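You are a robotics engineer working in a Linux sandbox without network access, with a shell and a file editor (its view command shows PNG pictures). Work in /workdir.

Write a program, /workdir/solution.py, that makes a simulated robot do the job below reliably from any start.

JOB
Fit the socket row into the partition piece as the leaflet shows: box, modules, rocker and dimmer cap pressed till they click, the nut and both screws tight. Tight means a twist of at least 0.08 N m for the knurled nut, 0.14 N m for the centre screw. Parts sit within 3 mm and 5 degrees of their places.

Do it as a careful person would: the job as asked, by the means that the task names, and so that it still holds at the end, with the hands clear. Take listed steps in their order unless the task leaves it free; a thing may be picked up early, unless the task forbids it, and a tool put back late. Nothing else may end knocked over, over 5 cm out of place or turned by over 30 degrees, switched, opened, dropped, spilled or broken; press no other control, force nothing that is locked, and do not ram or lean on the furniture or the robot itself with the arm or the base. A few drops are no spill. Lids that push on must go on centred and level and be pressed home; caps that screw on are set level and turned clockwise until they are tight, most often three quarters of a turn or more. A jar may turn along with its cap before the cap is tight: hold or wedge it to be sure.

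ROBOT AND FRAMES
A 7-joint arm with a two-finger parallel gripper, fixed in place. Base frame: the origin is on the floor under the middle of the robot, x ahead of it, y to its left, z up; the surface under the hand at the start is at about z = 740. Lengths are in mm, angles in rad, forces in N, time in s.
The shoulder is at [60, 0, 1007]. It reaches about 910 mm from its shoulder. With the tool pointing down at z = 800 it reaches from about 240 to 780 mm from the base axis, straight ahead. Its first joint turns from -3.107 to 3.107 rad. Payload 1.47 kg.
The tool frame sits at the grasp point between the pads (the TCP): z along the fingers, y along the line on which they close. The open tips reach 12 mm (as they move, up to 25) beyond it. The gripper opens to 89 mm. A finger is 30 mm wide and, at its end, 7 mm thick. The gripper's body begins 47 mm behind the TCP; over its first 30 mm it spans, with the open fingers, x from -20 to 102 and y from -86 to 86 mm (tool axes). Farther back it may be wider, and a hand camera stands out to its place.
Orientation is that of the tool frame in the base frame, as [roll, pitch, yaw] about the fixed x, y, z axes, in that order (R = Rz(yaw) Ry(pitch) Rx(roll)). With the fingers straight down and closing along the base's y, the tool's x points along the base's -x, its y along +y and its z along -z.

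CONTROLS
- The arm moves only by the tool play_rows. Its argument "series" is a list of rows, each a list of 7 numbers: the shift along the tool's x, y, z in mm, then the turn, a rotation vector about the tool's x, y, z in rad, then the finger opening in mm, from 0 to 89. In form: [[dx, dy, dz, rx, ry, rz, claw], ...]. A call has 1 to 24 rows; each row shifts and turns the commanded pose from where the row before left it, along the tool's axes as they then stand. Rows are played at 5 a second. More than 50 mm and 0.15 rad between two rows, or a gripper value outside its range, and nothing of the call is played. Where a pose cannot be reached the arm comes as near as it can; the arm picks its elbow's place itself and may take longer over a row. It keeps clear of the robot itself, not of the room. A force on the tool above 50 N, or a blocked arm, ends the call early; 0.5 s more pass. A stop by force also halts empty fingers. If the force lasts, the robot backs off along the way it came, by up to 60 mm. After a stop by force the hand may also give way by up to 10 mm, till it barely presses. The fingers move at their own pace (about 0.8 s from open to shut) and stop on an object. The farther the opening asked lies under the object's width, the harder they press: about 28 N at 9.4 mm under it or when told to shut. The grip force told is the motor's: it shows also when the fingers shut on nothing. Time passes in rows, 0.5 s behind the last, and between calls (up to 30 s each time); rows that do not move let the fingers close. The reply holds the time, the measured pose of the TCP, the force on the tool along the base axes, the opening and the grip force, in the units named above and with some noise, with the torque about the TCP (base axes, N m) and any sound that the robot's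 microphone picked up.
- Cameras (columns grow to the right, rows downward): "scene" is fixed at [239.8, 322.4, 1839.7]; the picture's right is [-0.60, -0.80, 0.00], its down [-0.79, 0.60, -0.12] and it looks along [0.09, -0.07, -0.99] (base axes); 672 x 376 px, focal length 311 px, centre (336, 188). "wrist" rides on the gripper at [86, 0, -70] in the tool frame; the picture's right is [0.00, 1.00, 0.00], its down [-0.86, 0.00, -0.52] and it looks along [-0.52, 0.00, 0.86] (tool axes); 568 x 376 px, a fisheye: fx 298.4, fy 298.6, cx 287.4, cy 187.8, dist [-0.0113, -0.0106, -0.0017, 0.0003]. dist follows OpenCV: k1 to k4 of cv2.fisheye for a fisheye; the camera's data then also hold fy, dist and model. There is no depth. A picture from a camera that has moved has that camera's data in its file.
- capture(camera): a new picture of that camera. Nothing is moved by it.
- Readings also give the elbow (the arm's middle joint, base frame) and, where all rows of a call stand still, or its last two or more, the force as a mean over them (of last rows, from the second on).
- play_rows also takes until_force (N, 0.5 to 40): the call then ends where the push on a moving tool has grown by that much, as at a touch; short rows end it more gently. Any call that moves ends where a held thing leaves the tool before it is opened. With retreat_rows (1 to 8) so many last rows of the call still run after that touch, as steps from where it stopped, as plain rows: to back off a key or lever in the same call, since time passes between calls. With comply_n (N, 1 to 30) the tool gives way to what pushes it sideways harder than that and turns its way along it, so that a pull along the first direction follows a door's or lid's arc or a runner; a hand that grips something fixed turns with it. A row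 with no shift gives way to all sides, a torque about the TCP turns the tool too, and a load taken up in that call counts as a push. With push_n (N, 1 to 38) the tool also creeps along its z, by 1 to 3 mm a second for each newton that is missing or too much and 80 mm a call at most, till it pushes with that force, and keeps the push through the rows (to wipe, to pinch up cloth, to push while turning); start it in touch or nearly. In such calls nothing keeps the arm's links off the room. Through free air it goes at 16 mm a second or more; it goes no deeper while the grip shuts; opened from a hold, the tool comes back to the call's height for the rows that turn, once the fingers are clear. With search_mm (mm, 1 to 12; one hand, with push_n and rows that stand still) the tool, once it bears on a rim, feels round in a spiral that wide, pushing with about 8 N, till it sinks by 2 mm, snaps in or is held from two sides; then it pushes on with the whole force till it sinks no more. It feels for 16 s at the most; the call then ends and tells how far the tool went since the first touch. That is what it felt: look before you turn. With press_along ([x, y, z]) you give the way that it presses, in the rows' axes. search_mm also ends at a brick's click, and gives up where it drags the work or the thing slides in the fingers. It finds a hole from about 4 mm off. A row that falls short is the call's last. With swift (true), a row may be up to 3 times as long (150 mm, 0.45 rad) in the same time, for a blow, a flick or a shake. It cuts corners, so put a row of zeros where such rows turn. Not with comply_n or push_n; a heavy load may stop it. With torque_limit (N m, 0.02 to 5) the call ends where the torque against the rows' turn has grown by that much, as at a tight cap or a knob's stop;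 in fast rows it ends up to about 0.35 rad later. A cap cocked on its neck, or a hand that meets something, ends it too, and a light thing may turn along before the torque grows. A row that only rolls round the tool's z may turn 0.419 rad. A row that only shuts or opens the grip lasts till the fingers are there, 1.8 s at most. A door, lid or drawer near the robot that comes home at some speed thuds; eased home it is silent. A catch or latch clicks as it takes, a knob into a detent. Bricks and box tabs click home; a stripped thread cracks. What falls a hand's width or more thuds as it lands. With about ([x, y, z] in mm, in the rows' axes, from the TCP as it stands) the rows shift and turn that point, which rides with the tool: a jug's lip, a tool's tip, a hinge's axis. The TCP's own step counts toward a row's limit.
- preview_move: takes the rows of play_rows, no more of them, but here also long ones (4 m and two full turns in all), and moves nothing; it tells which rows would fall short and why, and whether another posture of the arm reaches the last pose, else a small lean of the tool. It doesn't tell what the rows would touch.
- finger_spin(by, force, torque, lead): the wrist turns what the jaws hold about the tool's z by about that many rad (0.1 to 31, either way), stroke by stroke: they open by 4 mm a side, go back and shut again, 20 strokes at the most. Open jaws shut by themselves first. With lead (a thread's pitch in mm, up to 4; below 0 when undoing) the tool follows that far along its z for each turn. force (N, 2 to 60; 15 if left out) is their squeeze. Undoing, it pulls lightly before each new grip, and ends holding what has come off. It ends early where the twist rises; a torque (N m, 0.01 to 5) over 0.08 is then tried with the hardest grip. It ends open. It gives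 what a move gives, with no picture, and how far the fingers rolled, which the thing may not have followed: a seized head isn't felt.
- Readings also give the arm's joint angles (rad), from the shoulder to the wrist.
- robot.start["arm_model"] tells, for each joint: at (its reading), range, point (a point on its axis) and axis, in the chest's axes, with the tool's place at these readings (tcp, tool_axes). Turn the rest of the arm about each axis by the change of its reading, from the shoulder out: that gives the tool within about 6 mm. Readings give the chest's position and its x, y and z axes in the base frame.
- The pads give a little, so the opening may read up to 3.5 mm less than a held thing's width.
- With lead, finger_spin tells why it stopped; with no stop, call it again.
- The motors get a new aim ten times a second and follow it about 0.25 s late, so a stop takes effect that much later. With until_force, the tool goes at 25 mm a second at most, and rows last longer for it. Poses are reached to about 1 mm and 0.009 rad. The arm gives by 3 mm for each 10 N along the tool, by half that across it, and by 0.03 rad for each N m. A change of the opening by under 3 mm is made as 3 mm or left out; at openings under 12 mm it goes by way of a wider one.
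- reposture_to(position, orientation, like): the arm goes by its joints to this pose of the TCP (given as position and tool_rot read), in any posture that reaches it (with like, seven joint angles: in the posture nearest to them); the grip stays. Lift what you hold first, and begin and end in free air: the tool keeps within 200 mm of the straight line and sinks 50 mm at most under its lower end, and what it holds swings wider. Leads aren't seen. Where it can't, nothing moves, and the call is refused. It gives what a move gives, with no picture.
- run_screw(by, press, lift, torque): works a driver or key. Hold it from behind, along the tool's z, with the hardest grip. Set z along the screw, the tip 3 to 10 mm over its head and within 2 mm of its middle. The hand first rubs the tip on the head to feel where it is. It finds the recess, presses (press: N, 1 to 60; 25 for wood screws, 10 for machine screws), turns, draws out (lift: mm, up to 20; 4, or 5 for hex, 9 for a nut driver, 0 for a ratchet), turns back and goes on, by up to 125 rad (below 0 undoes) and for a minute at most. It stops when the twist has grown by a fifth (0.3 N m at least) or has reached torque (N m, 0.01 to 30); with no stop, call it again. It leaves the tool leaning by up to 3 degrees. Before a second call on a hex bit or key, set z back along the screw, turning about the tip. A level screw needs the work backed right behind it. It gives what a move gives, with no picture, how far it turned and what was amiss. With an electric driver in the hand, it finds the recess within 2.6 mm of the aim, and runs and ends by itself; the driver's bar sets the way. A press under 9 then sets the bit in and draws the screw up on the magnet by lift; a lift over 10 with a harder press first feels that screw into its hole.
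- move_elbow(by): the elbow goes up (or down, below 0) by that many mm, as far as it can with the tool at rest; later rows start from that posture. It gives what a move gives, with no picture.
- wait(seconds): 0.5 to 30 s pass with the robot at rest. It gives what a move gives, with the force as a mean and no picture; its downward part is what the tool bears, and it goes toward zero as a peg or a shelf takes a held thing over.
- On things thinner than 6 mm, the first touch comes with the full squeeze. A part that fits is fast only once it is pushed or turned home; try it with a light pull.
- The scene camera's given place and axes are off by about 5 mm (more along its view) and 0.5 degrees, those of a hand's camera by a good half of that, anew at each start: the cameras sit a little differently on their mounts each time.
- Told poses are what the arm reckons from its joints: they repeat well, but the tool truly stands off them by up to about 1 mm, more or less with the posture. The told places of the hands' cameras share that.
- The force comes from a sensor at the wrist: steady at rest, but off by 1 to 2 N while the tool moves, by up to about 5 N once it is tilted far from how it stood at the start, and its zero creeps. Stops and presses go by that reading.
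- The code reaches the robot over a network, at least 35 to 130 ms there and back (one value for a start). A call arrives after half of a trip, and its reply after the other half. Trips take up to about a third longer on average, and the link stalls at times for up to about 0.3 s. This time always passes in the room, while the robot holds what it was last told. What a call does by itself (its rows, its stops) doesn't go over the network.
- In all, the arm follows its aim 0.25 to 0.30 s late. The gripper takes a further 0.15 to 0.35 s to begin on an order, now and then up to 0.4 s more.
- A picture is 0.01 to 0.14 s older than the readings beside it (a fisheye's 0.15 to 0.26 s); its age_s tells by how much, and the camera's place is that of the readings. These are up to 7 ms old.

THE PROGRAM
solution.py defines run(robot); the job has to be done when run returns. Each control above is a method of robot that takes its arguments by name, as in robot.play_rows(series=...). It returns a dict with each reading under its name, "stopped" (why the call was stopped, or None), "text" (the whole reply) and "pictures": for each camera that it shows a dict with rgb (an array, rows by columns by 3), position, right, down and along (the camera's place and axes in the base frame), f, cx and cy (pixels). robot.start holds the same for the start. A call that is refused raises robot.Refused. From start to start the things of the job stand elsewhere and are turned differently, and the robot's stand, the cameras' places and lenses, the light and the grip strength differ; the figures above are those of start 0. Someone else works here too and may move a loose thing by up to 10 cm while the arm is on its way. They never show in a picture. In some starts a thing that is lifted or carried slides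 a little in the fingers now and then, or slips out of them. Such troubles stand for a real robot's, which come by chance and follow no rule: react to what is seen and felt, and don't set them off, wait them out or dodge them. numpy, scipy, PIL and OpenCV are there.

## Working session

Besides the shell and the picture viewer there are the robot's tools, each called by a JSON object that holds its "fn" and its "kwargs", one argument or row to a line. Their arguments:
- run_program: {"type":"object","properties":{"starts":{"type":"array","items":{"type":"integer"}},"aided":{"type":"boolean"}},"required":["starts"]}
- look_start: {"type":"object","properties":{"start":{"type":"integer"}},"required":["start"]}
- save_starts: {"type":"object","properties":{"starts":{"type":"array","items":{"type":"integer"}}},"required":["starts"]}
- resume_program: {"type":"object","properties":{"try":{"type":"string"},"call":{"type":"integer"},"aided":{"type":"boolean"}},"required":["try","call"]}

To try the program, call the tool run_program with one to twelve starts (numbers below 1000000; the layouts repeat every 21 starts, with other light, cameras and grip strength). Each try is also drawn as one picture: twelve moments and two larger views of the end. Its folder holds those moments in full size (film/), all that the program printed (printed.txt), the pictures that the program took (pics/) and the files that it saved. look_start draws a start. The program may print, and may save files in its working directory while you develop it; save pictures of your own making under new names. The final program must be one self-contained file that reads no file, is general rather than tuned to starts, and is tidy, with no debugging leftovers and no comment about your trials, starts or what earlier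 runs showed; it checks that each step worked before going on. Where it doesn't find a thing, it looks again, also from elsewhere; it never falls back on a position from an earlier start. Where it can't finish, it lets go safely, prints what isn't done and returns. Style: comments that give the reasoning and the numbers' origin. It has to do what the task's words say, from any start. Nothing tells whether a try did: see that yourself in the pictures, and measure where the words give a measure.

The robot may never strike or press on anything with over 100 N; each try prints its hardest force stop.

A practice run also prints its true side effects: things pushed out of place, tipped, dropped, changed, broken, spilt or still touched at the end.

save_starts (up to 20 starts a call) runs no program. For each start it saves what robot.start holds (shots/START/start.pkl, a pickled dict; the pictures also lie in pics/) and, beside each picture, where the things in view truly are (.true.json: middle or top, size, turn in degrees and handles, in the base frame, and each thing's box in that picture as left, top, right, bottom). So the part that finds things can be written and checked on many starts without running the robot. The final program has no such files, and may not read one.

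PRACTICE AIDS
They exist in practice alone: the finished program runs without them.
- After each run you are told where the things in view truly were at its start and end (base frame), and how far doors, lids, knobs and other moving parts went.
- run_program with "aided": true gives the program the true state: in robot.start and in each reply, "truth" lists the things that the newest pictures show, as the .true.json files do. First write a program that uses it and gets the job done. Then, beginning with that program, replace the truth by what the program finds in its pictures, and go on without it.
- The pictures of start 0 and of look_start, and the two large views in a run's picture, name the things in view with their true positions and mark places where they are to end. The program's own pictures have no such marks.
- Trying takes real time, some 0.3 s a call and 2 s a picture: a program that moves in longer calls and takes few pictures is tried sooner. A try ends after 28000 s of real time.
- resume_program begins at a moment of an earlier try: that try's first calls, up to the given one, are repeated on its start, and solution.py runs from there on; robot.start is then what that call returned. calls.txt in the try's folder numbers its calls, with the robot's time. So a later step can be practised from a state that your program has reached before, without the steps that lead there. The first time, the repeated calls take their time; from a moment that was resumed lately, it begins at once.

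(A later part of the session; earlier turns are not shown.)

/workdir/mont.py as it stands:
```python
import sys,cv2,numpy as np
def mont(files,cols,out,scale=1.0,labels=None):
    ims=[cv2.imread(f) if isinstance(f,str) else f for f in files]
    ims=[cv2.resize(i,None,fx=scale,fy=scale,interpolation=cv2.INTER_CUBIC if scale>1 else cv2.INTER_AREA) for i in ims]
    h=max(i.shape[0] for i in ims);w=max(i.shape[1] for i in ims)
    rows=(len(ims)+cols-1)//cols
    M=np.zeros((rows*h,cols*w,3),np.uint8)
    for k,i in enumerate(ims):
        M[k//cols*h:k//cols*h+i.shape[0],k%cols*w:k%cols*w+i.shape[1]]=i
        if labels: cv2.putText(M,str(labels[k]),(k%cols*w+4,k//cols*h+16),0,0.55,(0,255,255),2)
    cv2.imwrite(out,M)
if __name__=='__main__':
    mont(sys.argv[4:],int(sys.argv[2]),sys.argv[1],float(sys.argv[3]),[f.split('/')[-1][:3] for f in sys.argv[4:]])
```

```bash
cd /workdir; ls runs runs/009*; python3 mont.py v/a.png 3 1.15 $(ls runs/010*/pics/*_wrist.png | tail -n +2)
```

```text
runs:
002_start1
003_start6
004_start6
005_start6
006_start6
007_start6
008_start6
009_start0
009_start1

runs/009_start0:
calls.txt
film
film.png
log.pkl
pics
printed.txt
solution.py

runs/009_start1:
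calls.txt
film
film.png
log.pkl
pics
printed.txt
solution.pyls: cannot access 'runs/010*/pics/*_wrist.png': No such file or directory
Traceback (most recent call last):
  File "/workdir/mont.py", line 13, in <module>
    mont(sys.argv[4:],int(sys.argv[2]),sys.argv[1],float(sys.argv[3]),[f.split('/')[-1][:3] for f in sys.argv[4:]])
    ~~~~^^^^^^^^^^^^^^^^^^^^^^^^^^^^^^^^^^^^^^^^^^^^^^^^^^^^^^^^^^^^^^^^^^^^^^^^^^^^^^^^^^^^^^^^^^^^^^^^^^^^^^^^^^^
  File "/workdir/mont.py", line 5, in mont
    h=max(i.shape[0] for i in ims);w=max(i.shape[1] for i in ims)
ValueError: max() iterable argument is empty
```

View /workdir/v/a.png

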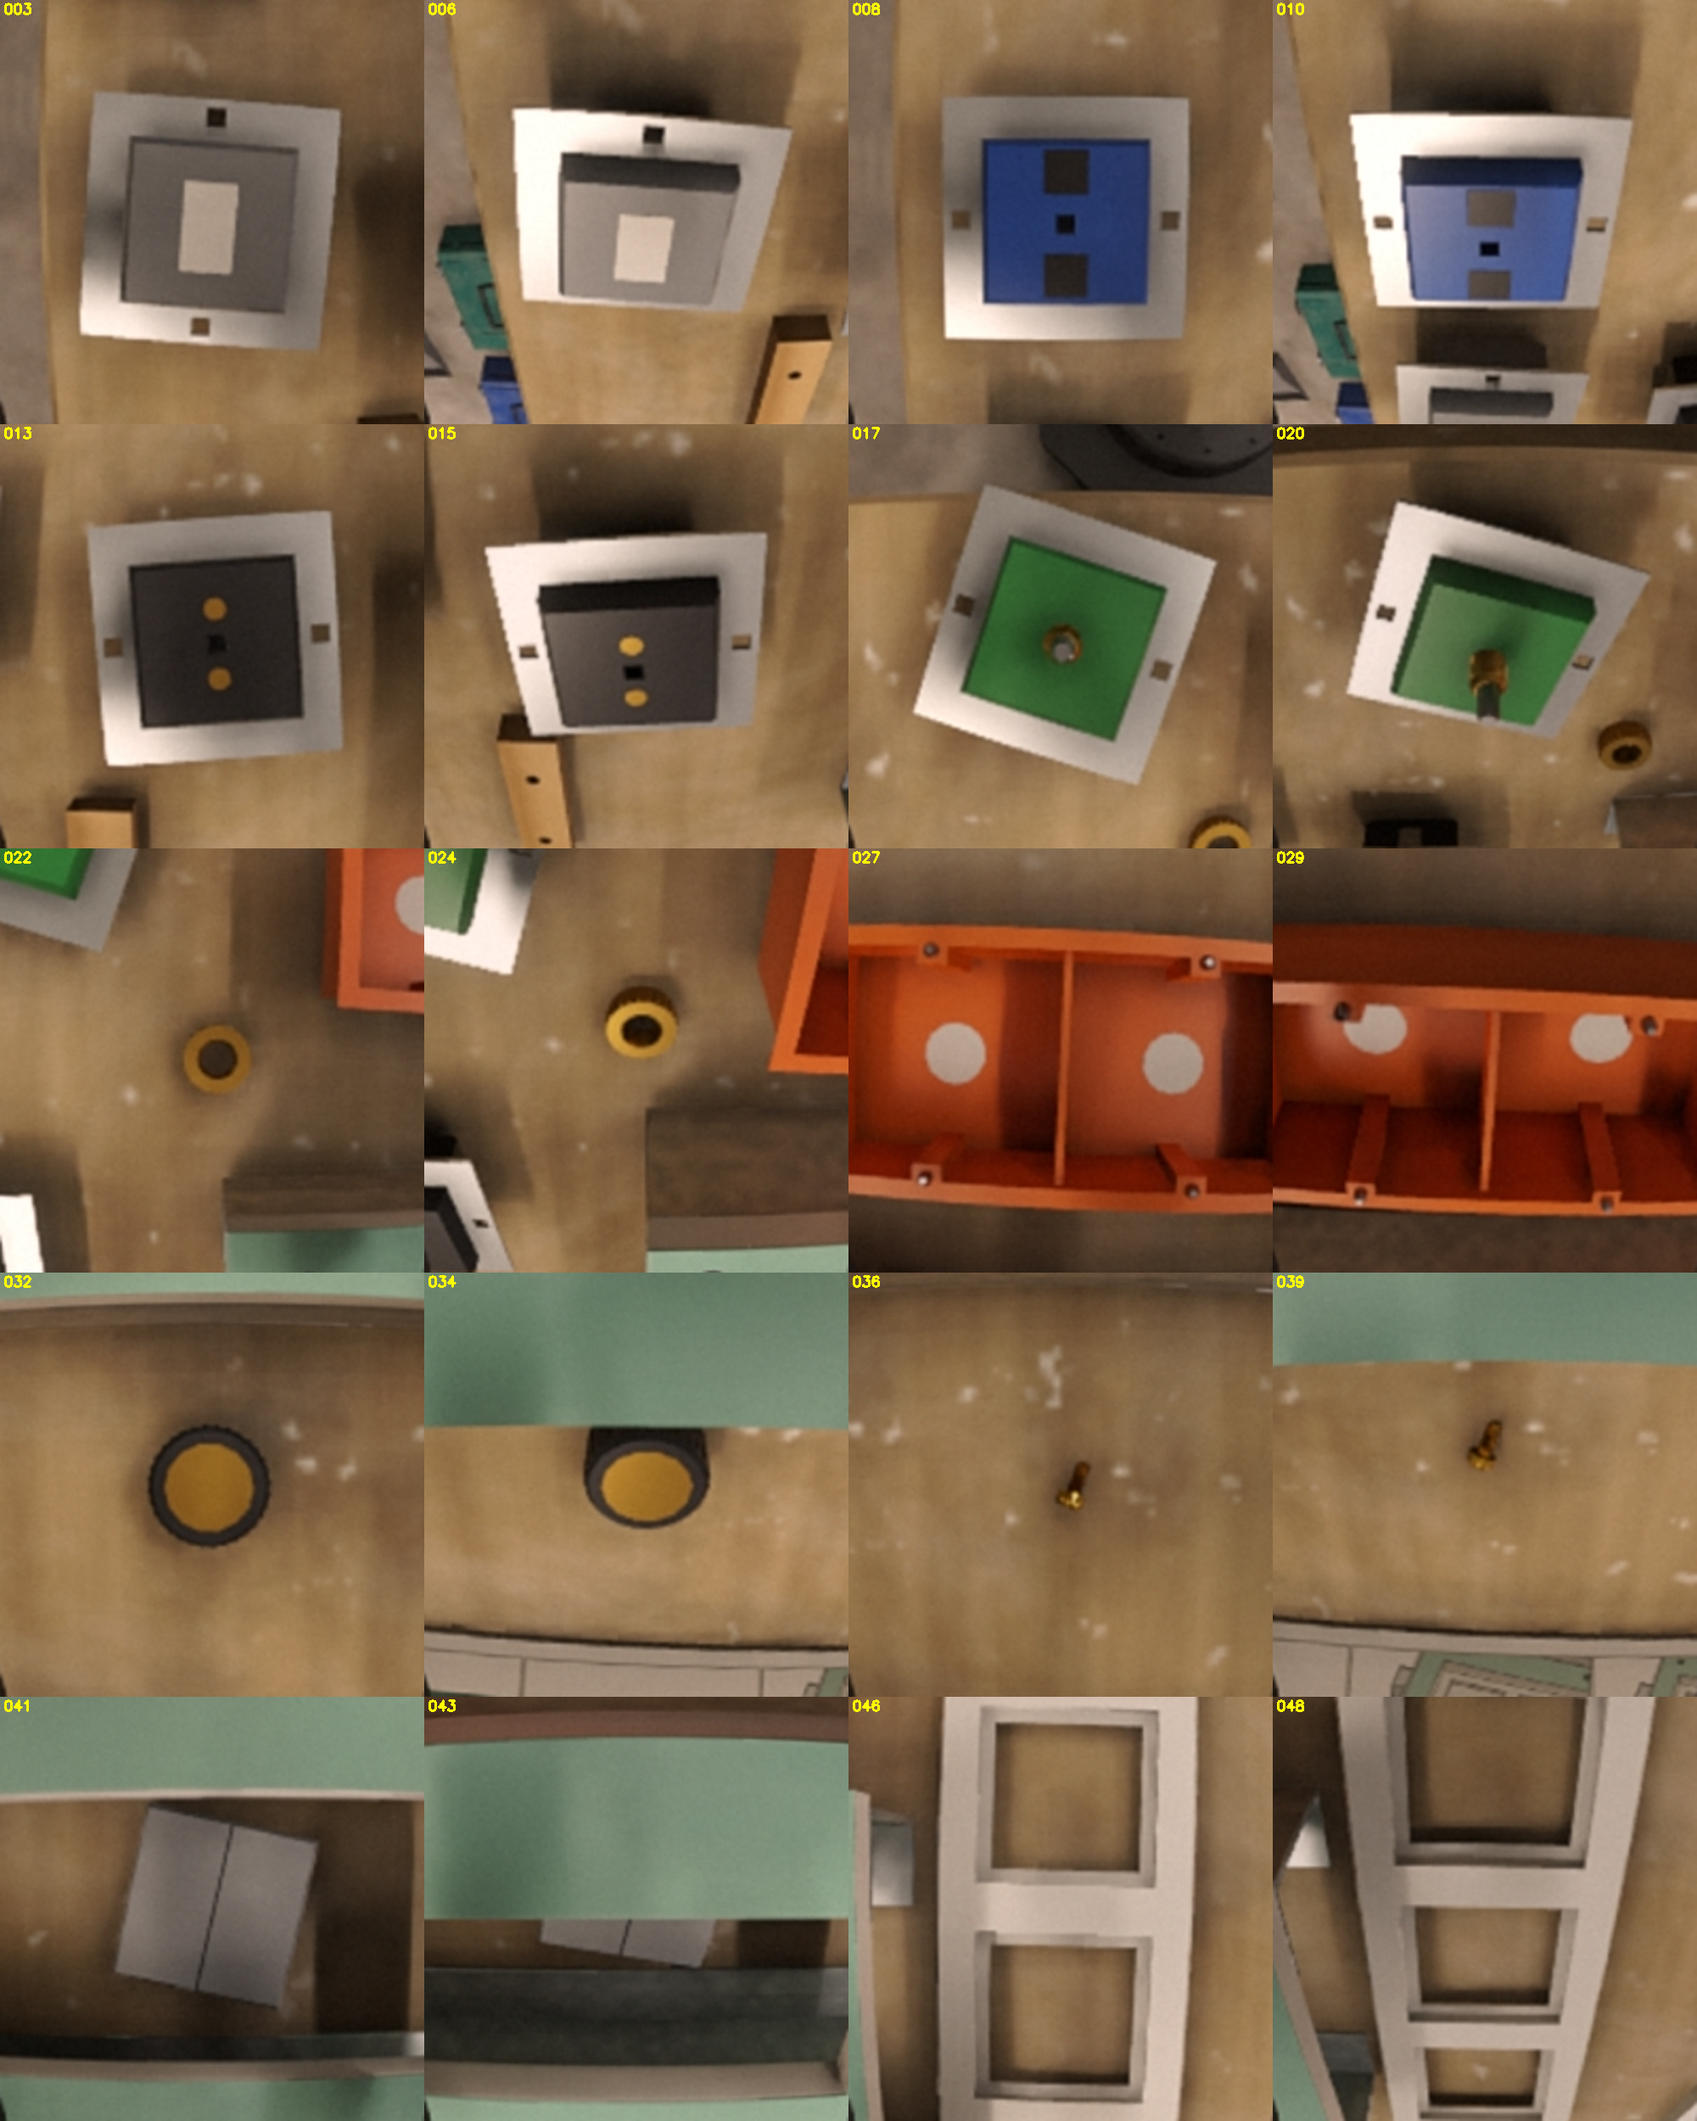

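```bash
cd /workdir; python3 mont.py v/a.png 3 1.0 $(ls runs/009_start1/pics/*_wrist.png | tail -n +3)
```

```text
(no output)
```

View /workdir/v/a.png

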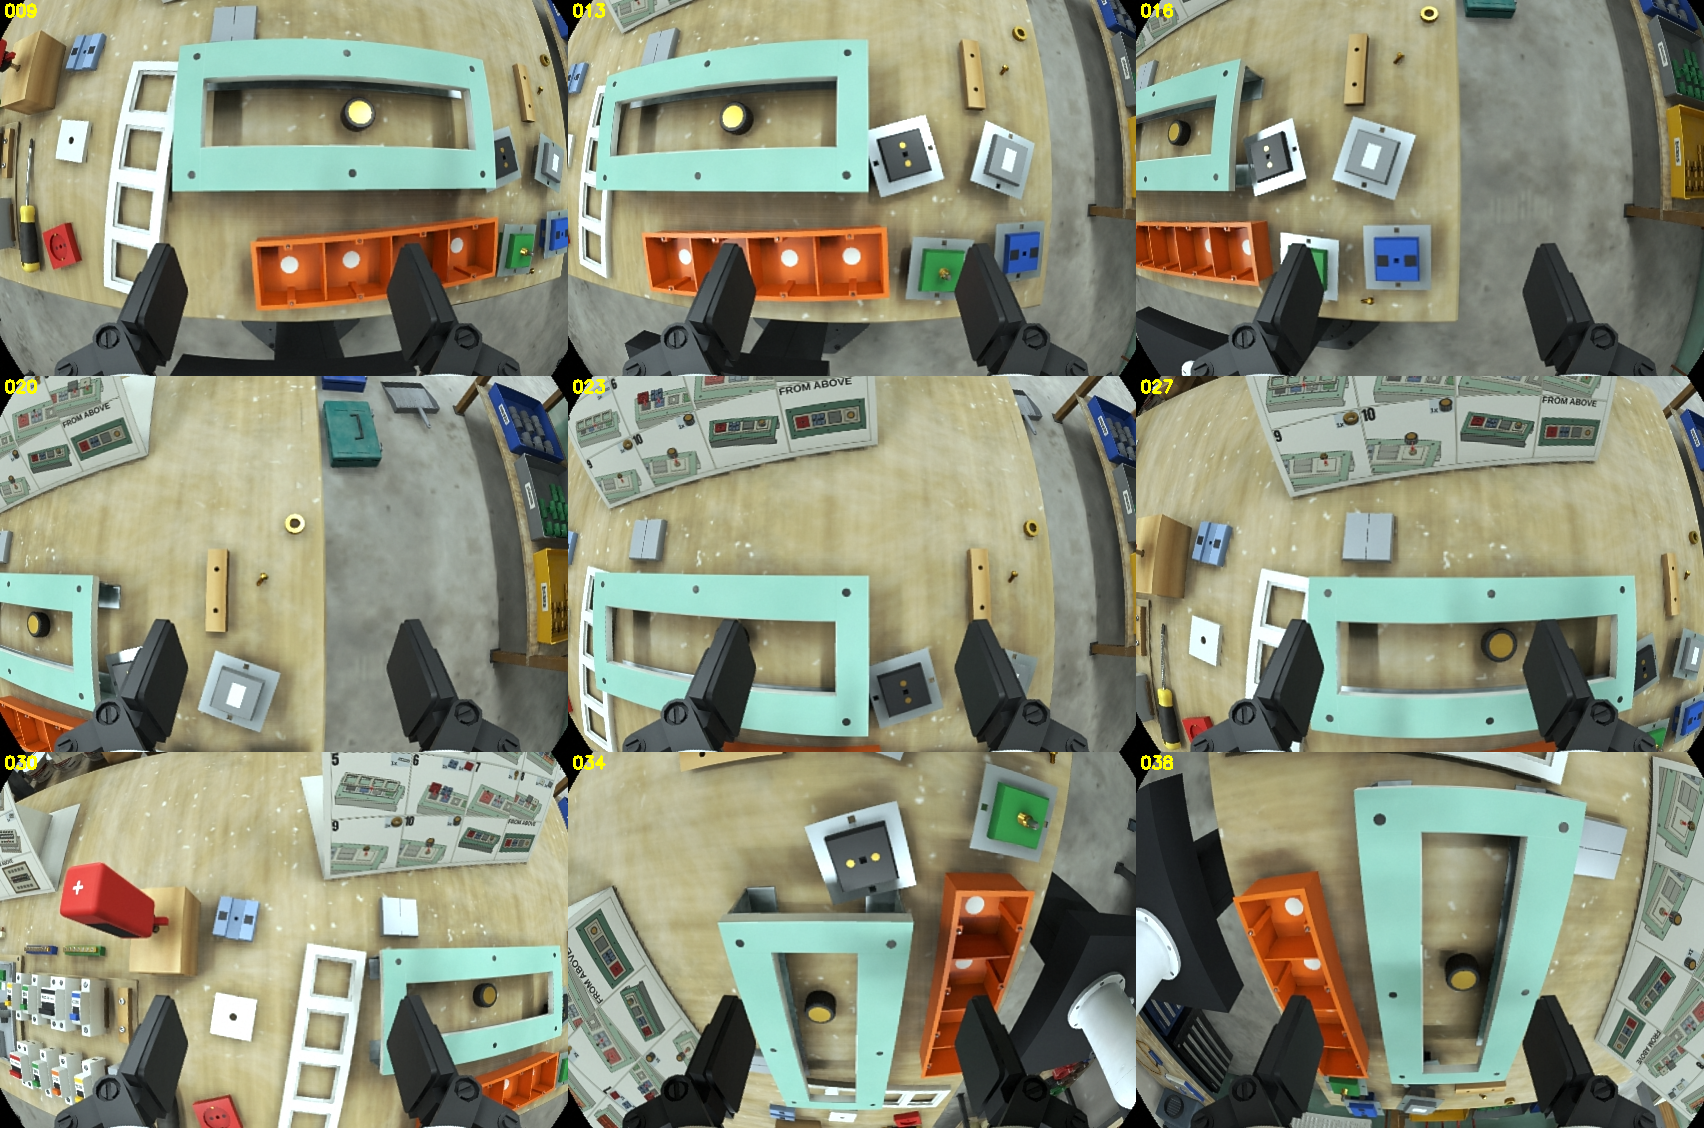

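{"fn": "run_program", "kwargs": {
  "starts": [2,3,4,5,6,7,8,9,10],
  "aided": true
}}

```text
start 2: the program ran to its end; ended at 39 s after 33 calls; force stops 0; side effects: none; picture: runs/010_start2/film.png
truly, at the start (base frame, mm): four-way frame middle [436.0, 235.0, 746.0], turned -180.0 degrees; socket cover middle [333.0, 343.0, 747.0], turned -66.0 degrees; data cover middle [643.0, 148.0, 747.0], turned 88.0 degrees; dimmer cover middle [666.0, 344.0, 744.0], turned -163.0 degrees; cavity box middle [343.0, -4.0, 765.0], turned -93.0 degrees; power module middle [436.0, -262.0, 759.0], turned 101.0 degrees; data module middle [310.0, -375.0, 759.0], turned 141.0 degrees; switch module middle [431.0, -376.0, 759.0], turned 138.0 degrees; dimmer module middle [329.0, -223.0, 770.0], turned -96.0 degrees; switch rocker middle [634.0, 7.0, 747.0], turned 18.0 degrees; knurled nut middle [500.0, -111.0, 744.0], turned 120.0 degrees; dimmer cap middle [627.0, -292.0, 751.0], turned -60.0 degrees; centre screw middle [310.0, -289.0, 744.0], turned 125.0 degrees; electric cross screwdriver middle [595.0, 429.0, 899.0], turned 0.0 degrees; way bar (green end pushed in: it drives in; red: o middle [595.0, 424.0, 848.0], slid to 5.0 (shut -5.0, open 5.0); cross screwdriver middle [414.0, 430.0, 755.0], turned -3.0 degrees
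truly, at the end (base frame, mm): four-way frame middle [436.0, 235.0, 746.0], turned -180.0 degrees; socket cover middle [333.0, 343.0, 747.0], turned -66.0 degrees; data cover middle [643.0, 148.0, 747.0], turned 88.0 degrees; dimmer cover middle [666.0, 344.0, 744.0], turned -163.0 degrees; cavity box middle [343.0, -4.0, 765.0], turned -93.0 degrees; power module middle [436.0, -262.0, 759.0], turned 101.0 degrees; data module middle [310.0, -375.0, 759.0], turned 141.0 degrees; switch module middle [431.0, -376.0, 759.0], turned 138.0 degrees; dimmer module middle [329.0, -223.0, 770.0], turned -96.0 degrees; switch rocker middle [634.0, 7.0, 747.0], turned 18.0 degrees; knurled nut middle [500.0, -111.0, 744.0], turned 120.0 degrees; dimmer cap middle [627.0, -292.0, 751.0], turned -60.0 degrees; electric cross screwdriver middle [595.0, 429.0, 899.0], turned 0.0 degrees; way bar (green end pushed in: it drives in; red: o middle [595.0, 424.0, 848.0], slid to 5.0 (shut -5.0, open 5.0); cross screwdriver middle [414.0, 430.0, 755.0], turned -3.0 degrees; tool block middle [595.0, 430.0, 775.0], turned 0.0 degrees
truly, parts that move: way bar (green end pushed in: it drives in; red: o slides from -5 (shut) to 5 (open) mm: 5 at the start, 5 to 5 on the way, 5 at the end

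start 3: the program ran to its end; ended at 35 s after 32 calls; force stops 0; side effects: none; picture: runs/010_start3/film.png
truly, at the start (base frame, mm): four-way frame middle [199.0, 524.0, 746.0], turned 46.0 degrees; socket cover middle [49.0, 515.0, 747.0], turned -87.0 degrees; data cover middle [219.0, 692.0, 747.0], turned -17.0 degrees; dimmer cover middle [92.0, 591.0, 744.0], turned -48.0 degrees; cavity box middle [264.0, 283.0, 765.0], turned -48.0 degrees; power module middle [425.0, 153.0, 759.0], turned -143.0 degrees; data module middle [533.0, 12.0, 759.0], turned -39.0 degrees; switch module middle [578.0, 115.0, 759.0], turned -51.0 degrees; dimmer module middle [789.0, 312.0, 770.0], turned 8.0 degrees; switch rocker middle [334.0, 707.0, 747.0], turned -107.0 degrees; knurled nut middle [538.0, 383.0, 744.0], turned -62.0 degrees; dimmer cap middle [368.0, 399.0, 751.0], turned 118.0 degrees; centre screw middle [480.0, 80.0, 744.0], turned -7.0 degrees; socket row leaflet middle [627.0, 589.0, 873.0], turned -40.0 degrees
truly, at the end (base frame, mm): four-way frame middle [199.0, 524.0, 746.0], turned 46.0 degrees; socket cover middle [49.0, 515.0, 747.0], turned -87.0 degrees; data cover middle [219.0, 692.0, 747.0], turned -17.0 degrees; dimmer cover middle [92.0, 591.0, 744.0], turned -48.0 degrees; cavity box middle [264.0, 283.0, 765.0], turned -48.0 degrees; power module middle [425.0, 153.0, 759.0], turned -143.0 degrees; data module middle [533.0, 12.0, 759.0], turned -39.0 degrees; switch module middle [578.0, 115.0, 759.0], turned -51.0 degrees; dimmer module middle [789.0, 312.0, 770.0], turned 8.0 degrees; switch rocker middle [334.0, 707.0, 747.0], turned -107.0 degrees; dimmer cap middle [368.0, 399.0, 751.0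], turned 118.0 degrees; electric cross screwdriver middle [153.0, 759.0, 899.0], turned 45.0 degrees; cross screwdriver middle [11.0, 615.0, 755.0], turned 41.0 degrees; tool block middle [152.0, 760.0, 775.0], turned 45.0 degrees; blank module middle [-62.0, 656.0, 779.0], turned -45.0 degrees; socket row leaflet middle [627.0, 589.0, 873.0], turned -40.0 degrees
truly, parts that move: electric cross screwdriver shaft turns from 0 (shut) to 360 (open) degrees: -0 at the start, -0 to -0 on the way, -0 at the end; way bar (green end pushed in: it drives in; red: o slides from -5 (shut) to 5 (open) mm: 5 at the start, 5 to 5 on the way, 5 at the end

start 4: the program ran to its end; ended at 41 s after 33 calls; force stops 0; side effects: none; picture: runs/010_start4/film.png
truly, at the start (base frame, mm): four-way frame middle [308.0, 486.0, 746.0], turned 44.0 degrees; socket cover middle [142.0, 497.0, 747.0], turned 0.0 degrees; data cover middle [508.0, 531.0, 747.0], turned 173.0 degrees; dimmer cover middle [280.0, 607.0, 744.0], turned -60.0 degrees; cavity box middle [400.0, 235.0, 765.0], turned 141.0 degrees; power module middle [662.0, 154.0, 759.0], turned -79.0 degrees; data module middle [792.0, 130.0, 759.0], turned 145.0 degrees; switch module middle [624.0, -32.0, 759.0], turned 37.0 degrees; dimmer module middle [546.0, 69.0, 770.0], turned 65.0 degrees; switch rocker middle [456.0, 700.0, 747.0], turned 64.0 degrees; knurled nut middle [658.0, 32.0, 744.0], turned -41.0 degrees; dimmer cap middle [455.0, 364.0, 751.0], turned -33.0 degrees; blank module middle [44.0, 621.0, 779.0], turned -45.0 degrees; cross screwdriver middle [121.0, 612.0, 755.0], turned 37.0 degrees; power breaker middle [9.0, 656.0, 783.0], turned -45.0 degrees; electric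 cross screwdriver middle [259.0, 724.0, 899.0], turned 45.0 degrees
truly, at the end (base frame, mm): four-way frame middle [308.0, 486.0, 746.0], turned 44.0 degrees; socket cover middle [142.0, 497.0, 747.0], turned 0.0 degrees; data cover middle [508.0, 531.0, 747.0], turned 173.0 degrees; dimmer cover middle [280.0, 607.0, 744.0], turned -60.0 degrees; cavity box middle [400.0, 235.0, 765.0], turned 141.0 degrees; power module middle [662.0, 154.0, 759.0], turned -79.0 degrees; data module middle [792.0, 130.0, 759.0], turned 145.0 degrees; switch module middle [624.0, -32.0, 759.0], turned 37.0 degrees; dimmer module middle [546.0, 69.0, 770.0], turned 65.0 degrees; switch rocker middle [456.0, 700.0, 747.0], turned 64.0 degrees; knurled nut middle [658.0, 32.0, 744.0], turned -41.0 degrees; dimmer cap middle [455.0, 364.0, 751.0], turned -33.0 degrees; electric cross screwdriver middle [259.0, 724.0, 899.0], turned 45.0 degrees; way bar (green end pushed in: it drives in; red: o middle [262.0, 721.0, 848.0], slid to 5.0 (shut -5.0, open 5.0); tool block middle [258.0, 725.0, 775.0], turned 45.0 degrees; cross screwdriver middle [121.0, 612.0, 755.0], turned 37.0 degrees
truly, parts that move: way bar (green end pushed in: it drives in; red: o slides from -5 (shut) to 5 (open) mm: 5 at the start, 5 to 5 on the way, 5 at the end

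start 5: the program ran to its end; ended at 37 s after 32 calls; force stops 0; side effects: none; picture: runs/010_start5/film.png
truly, at the start (base frame, mm): four-way frame middle [204.0, 476.0, 746.0], turned 41.0 degrees; socket cover middle [106.0, 532.0, 747.0], turned 65.0 degrees; data cover middle [228.0, 644.0, 747.0], turned -61.0 degrees; dimmer cover middle [383.0, 655.0, 744.0], turned 115.0 degrees; cavity box middle [292.0, 267.0, 765.0], turned -46.0 degrees; power module middle [659.0, 252.0, 759.0], turned -28.0 degrees; data module middle [560.0, -51.0, 759.0], turned 17.0 degrees; switch module middle [629.0, 86.0, 759.0], turned 88.0 degrees; dimmer module middle [483.0, 105.0, 770.0], turned 5.0 degrees; switch rocker middle [457.0, 722.0, 747.0], turned -65.0 degrees; knurled nut middle [399.0, 362.0, 744.0], turned 124.0 degrees; dimmer cap middle [790.0, 256.0, 751.0], turned -108.0 degrees; socket row leaflet middle [675.0, 522.0, 873.0], turned -47.0 degrees
truly, at the end (base frame, mm): four-way frame middle [204.0, 476.0, 746.0], turned 41.0 degrees; socket cover middle [106.0, 532.0, 747.0], turned 65.0 degrees; data cover middle [228.0, 644.0, 747.0], turned -61.0 degrees; dimmer cover middle [383.0, 655.0, 744.0], turned 115.0 degrees; cavity box middle [292.0, 267.0, 765.0], turned -46.0 degrees; power module middle [659.0, 252.0, 759.0], turned -28.0 degrees; data module middle [560.0, -51.0, 759.0], turned 17.0 degrees; switch module middle [629.0, 86.0, 759.0], turned 88.0 degrees; dimmer module middle [483.0, 105.0, 770.0], turned 5.0 degrees; switch rocker middle [457.0, 722.0, 747.0], turned -65.0 degrees; knurled nut middle [399.0, 362.0, 744.0], turned 124.0 degrees; dimmer cap middle [790.0, 256.0, 751.0], turned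 -108.0 degrees; electric cross screwdriver middle [188.0, 724.0, 899.0], turned 45.0 degrees; tool block middle [187.0, 725.0, 775.0], turned 45.0 degrees; cross screwdriver middle [36.0, 585.0, 755.0], turned 45.0 degrees; blank module middle [-27.0, 621.0, 779.0], turned -45.0 degrees
truly, parts that move: way bar (green end pushed in: it drives in; red: o slides from -5 (shut) to 5 (open) mm: 5 at the start, 5 to 5 on the way, 5 at the end

start 6: the program ran to its end; ended at 38 s after 33 calls; force stops 0; side effects: none; picture: runs/010_start6/film.png
truly, at the start (base frame, mm): four-way frame middle [453.0, 260.0, 746.0], turned -2.0 degrees; socket cover middle [327.0, 377.0, 747.0], turned -55.0 degrees; data cover middle [726.0, 338.0, 747.0], turned 28.0 degrees; dimmer cover middle [616.0, 375.0, 744.0], turned 160.0 degrees; cavity box middle [337.0, 44.0, 765.0], turned -93.0 degrees; power module middle [460.0, -221.0, 759.0], turned -176.0 degrees; data module middle [340.0, -322.0, 759.0], turned 179.0 degrees; switch module middle [445.0, -323.0, 759.0], turned -95.0 degrees; dimmer module middle [306.0, -187.0, 770.0], turned -18.0 degrees; switch rocker middle [492.0, 120.0, 747.0], turned -13.0 degrees; knurled nut middle [383.0, -132.0, 744.0], turned 20.0 degrees; dimmer cap middle [619.0, -23.0, 751.0], turned -52.0 degrees; socket row leaflet middle [822.0, 21.0, 873.0], turned -94.0 degrees
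truly, at the end (base frame, mm): four-way frame middle [453.0, 260.0, 746.0], turned -2.0 degrees; socket cover middle [327.0, 377.0, 747.0], turned -55.0 degrees; data cover middle [726.0, 338.0, 747.0], turned 28.0 degrees; dimmer cover middle [616.0, 375.0, 744.0], turned 160.0 degrees; cavity box middle [337.0, 44.0, 765.0], turned -93.0 degrees; power module middle [460.0, -221.0, 759.0], turned -176.0 degrees; data module middle [340.0, -322.0, 759.0], turned 179.0 degrees; switch module middle [445.0, -323.0, 759.0], turned -95.0 degrees; dimmer module middle [306.0, -187.0, 770.0], turned -18.0 degrees; switch rocker middle [492.0, 120.0, 747.0], turned -13.0 degrees; knurled nut middle [383.0, -132.0, 744.0], turned 20.0 degrees; dimmer cap middle [619.0, -23.0, 751.0], turned -52.0 degrees; centre screw middle [484.0, 18.0, 744.0], turned 135.0 degrees; centre screw middle [632.0, 84.0, 744.0], turned 157.0 degrees; electric cross screwdriver middle [595.0, 479.0, 899.0], turned 0.0 degrees; cross screwdriver middle [400.0, 484.0, 755.0], turned -1.0 degrees
truly, parts that move: way bar (green end pushed in: it drives in; red: o slides from -5 (shut) to 5 (open) mm: 5 at the start, 5 to 5 on the way, 5 at the end; electric cross screwdriver shaft turns from 0 (shut) to 360 (open) degrees: -0 at the start, -0 to -0 on the way, -0 at the end

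start 7: the program ran to its end; ended at 38 s after 32 calls; force stops 0; side effects: none; picture: runs/010_start7/film.png
truly, at the start (base frame, mm): four-way frame middle [478.0, 192.0, 746.0], turned 0.0 degrees; socket cover middle [350.0, 297.0, 747.0], turned -10.0 degrees; data cover middle [508.0, 293.0, 747.0], turned 104.0 degrees; dimmer cover middle [626.0, 32.0, 744.0], turned 81.0 degrees; cavity box middle [333.0, -34.0, 765.0], turned -89.0 degrees; power module middle [564.0, -311.0, 759.0], turned -56.0 degrees; data module middle [432.0, -349.0, 759.0], turned -3.0 degrees; switch module middle [744.0, -340.0, 759.0], turned -159.0 degrees; dimmer module middle [345.0, -305.0, 770.0], turned -90.0 degrees; switch rocker middle [699.0, 257.0, 747.0], turned -129.0 degrees; knurled nut middle [496.0, -84.0, 744.0], turned 161.0 degrees; dimmer cap middle [634.0, -133.0, 751.0], turned -48.0 degrees
truly, at the end (base frame, mm): four-way frame middle [478.0, 192.0, 746.0], turned 0.0 degrees; socket cover middle [350.0, 297.0, 747.0], turned -10.0 degrees; data cover middle [508.0, 293.0, 747.0], turned 104.0 degrees; dimmer cover middle [626.0, 32.0, 744.0], turned 81.0 degrees; cavity box middle [333.0, -34.0, 765.0], turned -89.0 degrees; power module middle [564.0, -311.0, 759.0], turned -56.0 degrees; data module middle [432.0, -349.0, 759.0], turned -3.0 degrees; switch module middle [744.0, -340.0, 759.0], turned -159.0 degrees; dimmer module middle [345.0, -305.0, 770.0], turned -90.0 degrees; switch rocker middle [699.0, 257.0, 747.0], turned -129.0 degrees; knurled nut middle [496.0, -84.0, 744.0], turned 161.0 degrees; dimmer cap middle [634.0, -133.0, 751.0], turned -48.0 degrees; electric cross screwdriver middle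 [595.0, 379.0, 899.0], turned 0.0 degrees; way bar (green end pushed in: it drives in; red: o middle [595.0, 374.0, 848.0], slid to 5.0 (shut -5.0, open 5.0); cross screwdriver middle [416.0, 369.0, 755.0], turned -3.0 degrees; tool block middle [595.0, 380.0, 775.0], turned 0.0 degrees
truly, parts that move: way bar (green end pushed in: it drives in; red: o slides from -5 (shut) to 5 (open) mm: 5 at the start, 5 to 5 on the way, 5 at the end; electric cross screwdriver shaft turns from 0 (shut) to 360 (open) degrees: -0 at the start, -0 to -0 on the way, -0 at the end

start 8: the program ran to its end; ended at 41 s after 32 calls; force stops 0; side effects: none; picture: runs/010_start8/film.png
truly, at the start (base frame, mm): four-way frame middle [510.0, -112.0, 746.0], turned -51.0 degrees; socket cover middle [515.0, 52.0, 747.0], turned 126.0 degrees; data cover middle [477.0, -407.0, 747.0], turned 118.0 degrees; dimmer cover middle [629.0, -39.0, 744.0], turned 5.0 degrees; cavity box middle [274.0, -226.0, 765.0], turned -129.0 degrees; power module middle [198.0, -482.0, 759.0], turned -96.0 degrees; data module middle [13.0, -442.0, 759.0], turned -123.0 degrees; switch module middle [280.0, -552.0, 759.0], turned -135.0 degrees; dimmer module middle [122.0, -402.0, 770.0], turned -35.0 degrees; switch rocker middle [785.0, -278.0, 747.0], turned 52.0 degrees; knurled nut middle [379.0, -484.0, 744.0], turned -141.0 degrees; dimmer cap middle [186.0, -659.0, 751.0], turned 33.0 degrees; centre screw middle [352.0, -352.0, 744.0], turned 21.0 degrees; centre screw middle [363.0, -568.0, 744.0], turned 7.0 degrees; electric cross screwdriver middle [759.0, -82.0, 899.0], turned -45.0 degrees; way bar (green end pushed in: it drives in; red: o middle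 [756.0, -85.0, 848.0], slid to 5.0 (shut -5.0, open 5.0)
truly, at the end (base frame, mm): four-way frame middle [510.0, -112.0, 746.0], turned -51.0 degrees; socket cover middle [515.0, 52.0, 747.0], turned 126.0 degrees; data cover middle [477.0, -407.0, 747.0], turned 118.0 degrees; dimmer cover middle [629.0, -39.0, 744.0], turned 5.0 degrees; cavity box middle [274.0, -226.0, 765.0], turned -129.0 degrees; power module middle [198.0, -482.0, 759.0], turned -96.0 degrees; data module middle [13.0, -442.0, 759.0], turned -123.0 degrees; switch module middle [280.0, -552.0, 759.0], turned -135.0 degrees; dimmer module middle [122.0, -402.0, 770.0], turned -35.0 degrees; switch rocker middle [785.0, -278.0, 747.0], turned 52.0 degrees; knurled nut middle [379.0, -484.0, 744.0], turned -141.0 degrees; dimmer cap middle [186.0, -659.0, 751.0], turned 33.0 degrees; centre screw middle [352.0, -352.0, 744.0], turned 21.0 degrees; electric cross screwdriver middle [759.0, -82.0, 899.0], turned -45.0 degrees; socket row leaflet middle [615.0, -515.0, 873.0], turned -136.0 degrees; tool block middle [760.0, -81.0, 775.0], turned -45.0 degrees
truly, parts that move: way bar (green end pushed in: it drives in; red: o slides from -5 (shut) to 5 (open) mm: 5 at the start, 5 to 5 on the way, 5 at the end; electric cross screwdriver shaft turns from 0 (shut) to 360 (open) degrees: -0 at the start, -0 to -0 on the way, -0 at the end

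start 9: the program ran to its end; ended at 44 s after 33 calls; force stops 0; side effects: none; picture: runs/010_start9/film.png
truly, at the start (base frame, mm): four-way frame middle [470.0, 173.0, 746.0], turned -2.0 degrees; socket cover middle [344.0, 271.0, 747.0], turned 178.0 degrees; data cover middle [516.0, 270.0, 747.0], turned 0.0 degrees; dimmer cover middle [443.0, 291.0, 744.0], turned -92.0 degrees; cavity box middle [342.0, -37.0, 765.0], turned -99.0 degrees; power module middle [682.0, -406.0, 759.0], turned 116.0 degrees; data module middle [334.0, -378.0, 759.0], turned -93.0 degrees; switch module middle [439.0, -329.0, 759.0], turned -178.0 degrees; dimmer module middle [338.0, -267.0, 770.0], turned 16.0 degrees; switch rocker middle [762.0, 251.0, 747.0], turned 117.0 degrees; knurled nut middle [443.0, -422.0, 744.0], turned -5.0 degrees; dimmer cap middle [505.0, -57.0, 751.0], turned -162.0 degrees
truly, at the end (base frame, mm): four-way frame middle [470.0, 173.0, 746.0], turned -2.0 degrees; socket cover middle [344.0, 271.0, 747.0], turned 178.0 degrees; data cover middle [516.0, 270.0, 747.0], turned 0.0 degrees; dimmer cover middle [443.0, 291.0, 744.0], turned -92.0 degrees; cavity box middle [342.0, -37.0, 765.0], turned -99.0 degrees; power module middle [682.0, -406.0, 759.0], turned 116.0 degrees; data module middle [334.0, -378.0, 759.0], turned -93.0 degrees; switch module middle [439.0, -329.0, 759.0], turned -178.0 degrees; dimmer module middle [338.0, -267.0, 770.0], turned 16.0 degrees; switch rocker middle [762.0, 251.0, 747.0], turned 117.0 degrees; knurled nut middle [443.0, -422.0, 744.0], turned -5.0 degrees; dimmer cap middle [505.0, -57.0, 751.0], turned -162.0 degrees; centre screw middle [496.0, -186.0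, 744.0], turned 57.0 degrees; electric cross screwdriver middle [595.0, 379.0, 899.0], turned 0.0 degrees; cross screwdriver middle [393.0, 369.0, 755.0], turned -7.0 degrees; tool block middle [595.0, 380.0, 775.0], turned 0.0 degrees
truly, parts that move: way bar (green end pushed in: it drives in; red: o slides from -5 (shut) to 5 (open) mm: 5 at the start, 5 to 5 on the way, 5 at the end; electric cross screwdriver shaft turns from 0 (shut) to 360 (open) degrees: -0 at the start, -0 to -0 on the way, -0 at the end

start 10: the program ran to its end; ended at 42 s after 33 calls; force stops 0; side effects: none; picture: runs/010_start10/film.png
truly, at the start (base frame, mm): four-way frame middle [453.0, 127.0, 746.0], turned -2.0 degrees; socket cover middle [322.0, 221.0, 747.0], turned 102.0 degrees; data cover middle [551.0, 238.0, 747.0], turned -102.0 degrees; dimmer cover middle [418.0, 247.0, 744.0], turned -87.0 degrees; cavity box middle [355.0, -136.0, 765.0], turned -87.0 degrees; power module middle [395.0, -350.0, 759.0], turned 32.0 degrees; data module middle [317.0, -460.0, 759.0], turned -98.0 degrees; switch module middle [425.0, -489.0, 759.0], turned -104.0 degrees; dimmer module middle [662.0, -453.0, 770.0], turned -43.0 degrees; switch rocker middle [666.0, 162.0, 747.0], turned 110.0 degrees; knurled nut middle [509.0, -477.0, 744.0], turned 117.0 degrees; dimmer cap middle [617.0, -158.0, 751.0], turned 140.0 degrees; centre screw middle [272.0, -234.0, 744.0], turned 106.0 degrees; electric cross screwdriver middle [595.0, 329.0, 899.0], turned 0.0 degrees; way bar (green end pushed in: it drives in; red: o middle [595.0, 324.0, 848.0], slid to 5.0 (shut -5.0, open 5.0); cross screwdriver middle [393.0, 312.0, 755.0], turned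 1.0 degrees
truly, at the end (base frame, mm): four-way frame middle [453.0, 127.0, 746.0], turned -2.0 degrees; socket cover middle [322.0, 221.0, 747.0], turned 102.0 degrees; data cover middle [551.0, 238.0, 747.0], turned -102.0 degrees; dimmer cover middle [418.0, 247.0, 744.0], turned -87.0 degrees; cavity box middle [355.0, -136.0, 765.0], turned -87.0 degrees; power module middle [395.0, -350.0, 759.0], turned 32.0 degrees; data module middle [317.0, -460.0, 759.0], turned -98.0 degrees; switch module middle [425.0, -489.0, 759.0], turned -104.0 degrees; dimmer module middle [662.0, -453.0, 770.0], turned -43.0 degrees; switch rocker middle [666.0, 162.0, 747.0], turned 110.0 degrees; knurled nut middle [509.0, -477.0, 744.0], turned 117.0 degrees; dimmer cap middle [617.0, -158.0, 751.0], turned 140.0 degrees; electric cross screwdriver middle [595.0, 329.0, 899.0], turned 0.0 degrees; socket row leaflet middle [785.0, -146.0, 873.0], turned -95.0 degrees; cross screwdriver middle [393.0, 312.0, 755.0], turned 1.0 degrees; tool block middle [595.0, 330.0, 775.0], turned 0.0 degrees
truly, parts that move: way bar (green end pushed in: it drives in; red: o slides from -5 (shut) to 5 (open) mm: 5 at the start, 5 to 5 on the way, 5 at the end; electric cross screwdriver shaft turns from 0 (shut) to 360 (open) degrees: -0 at the start, -0 to -0 on the way, -0 at the end
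```

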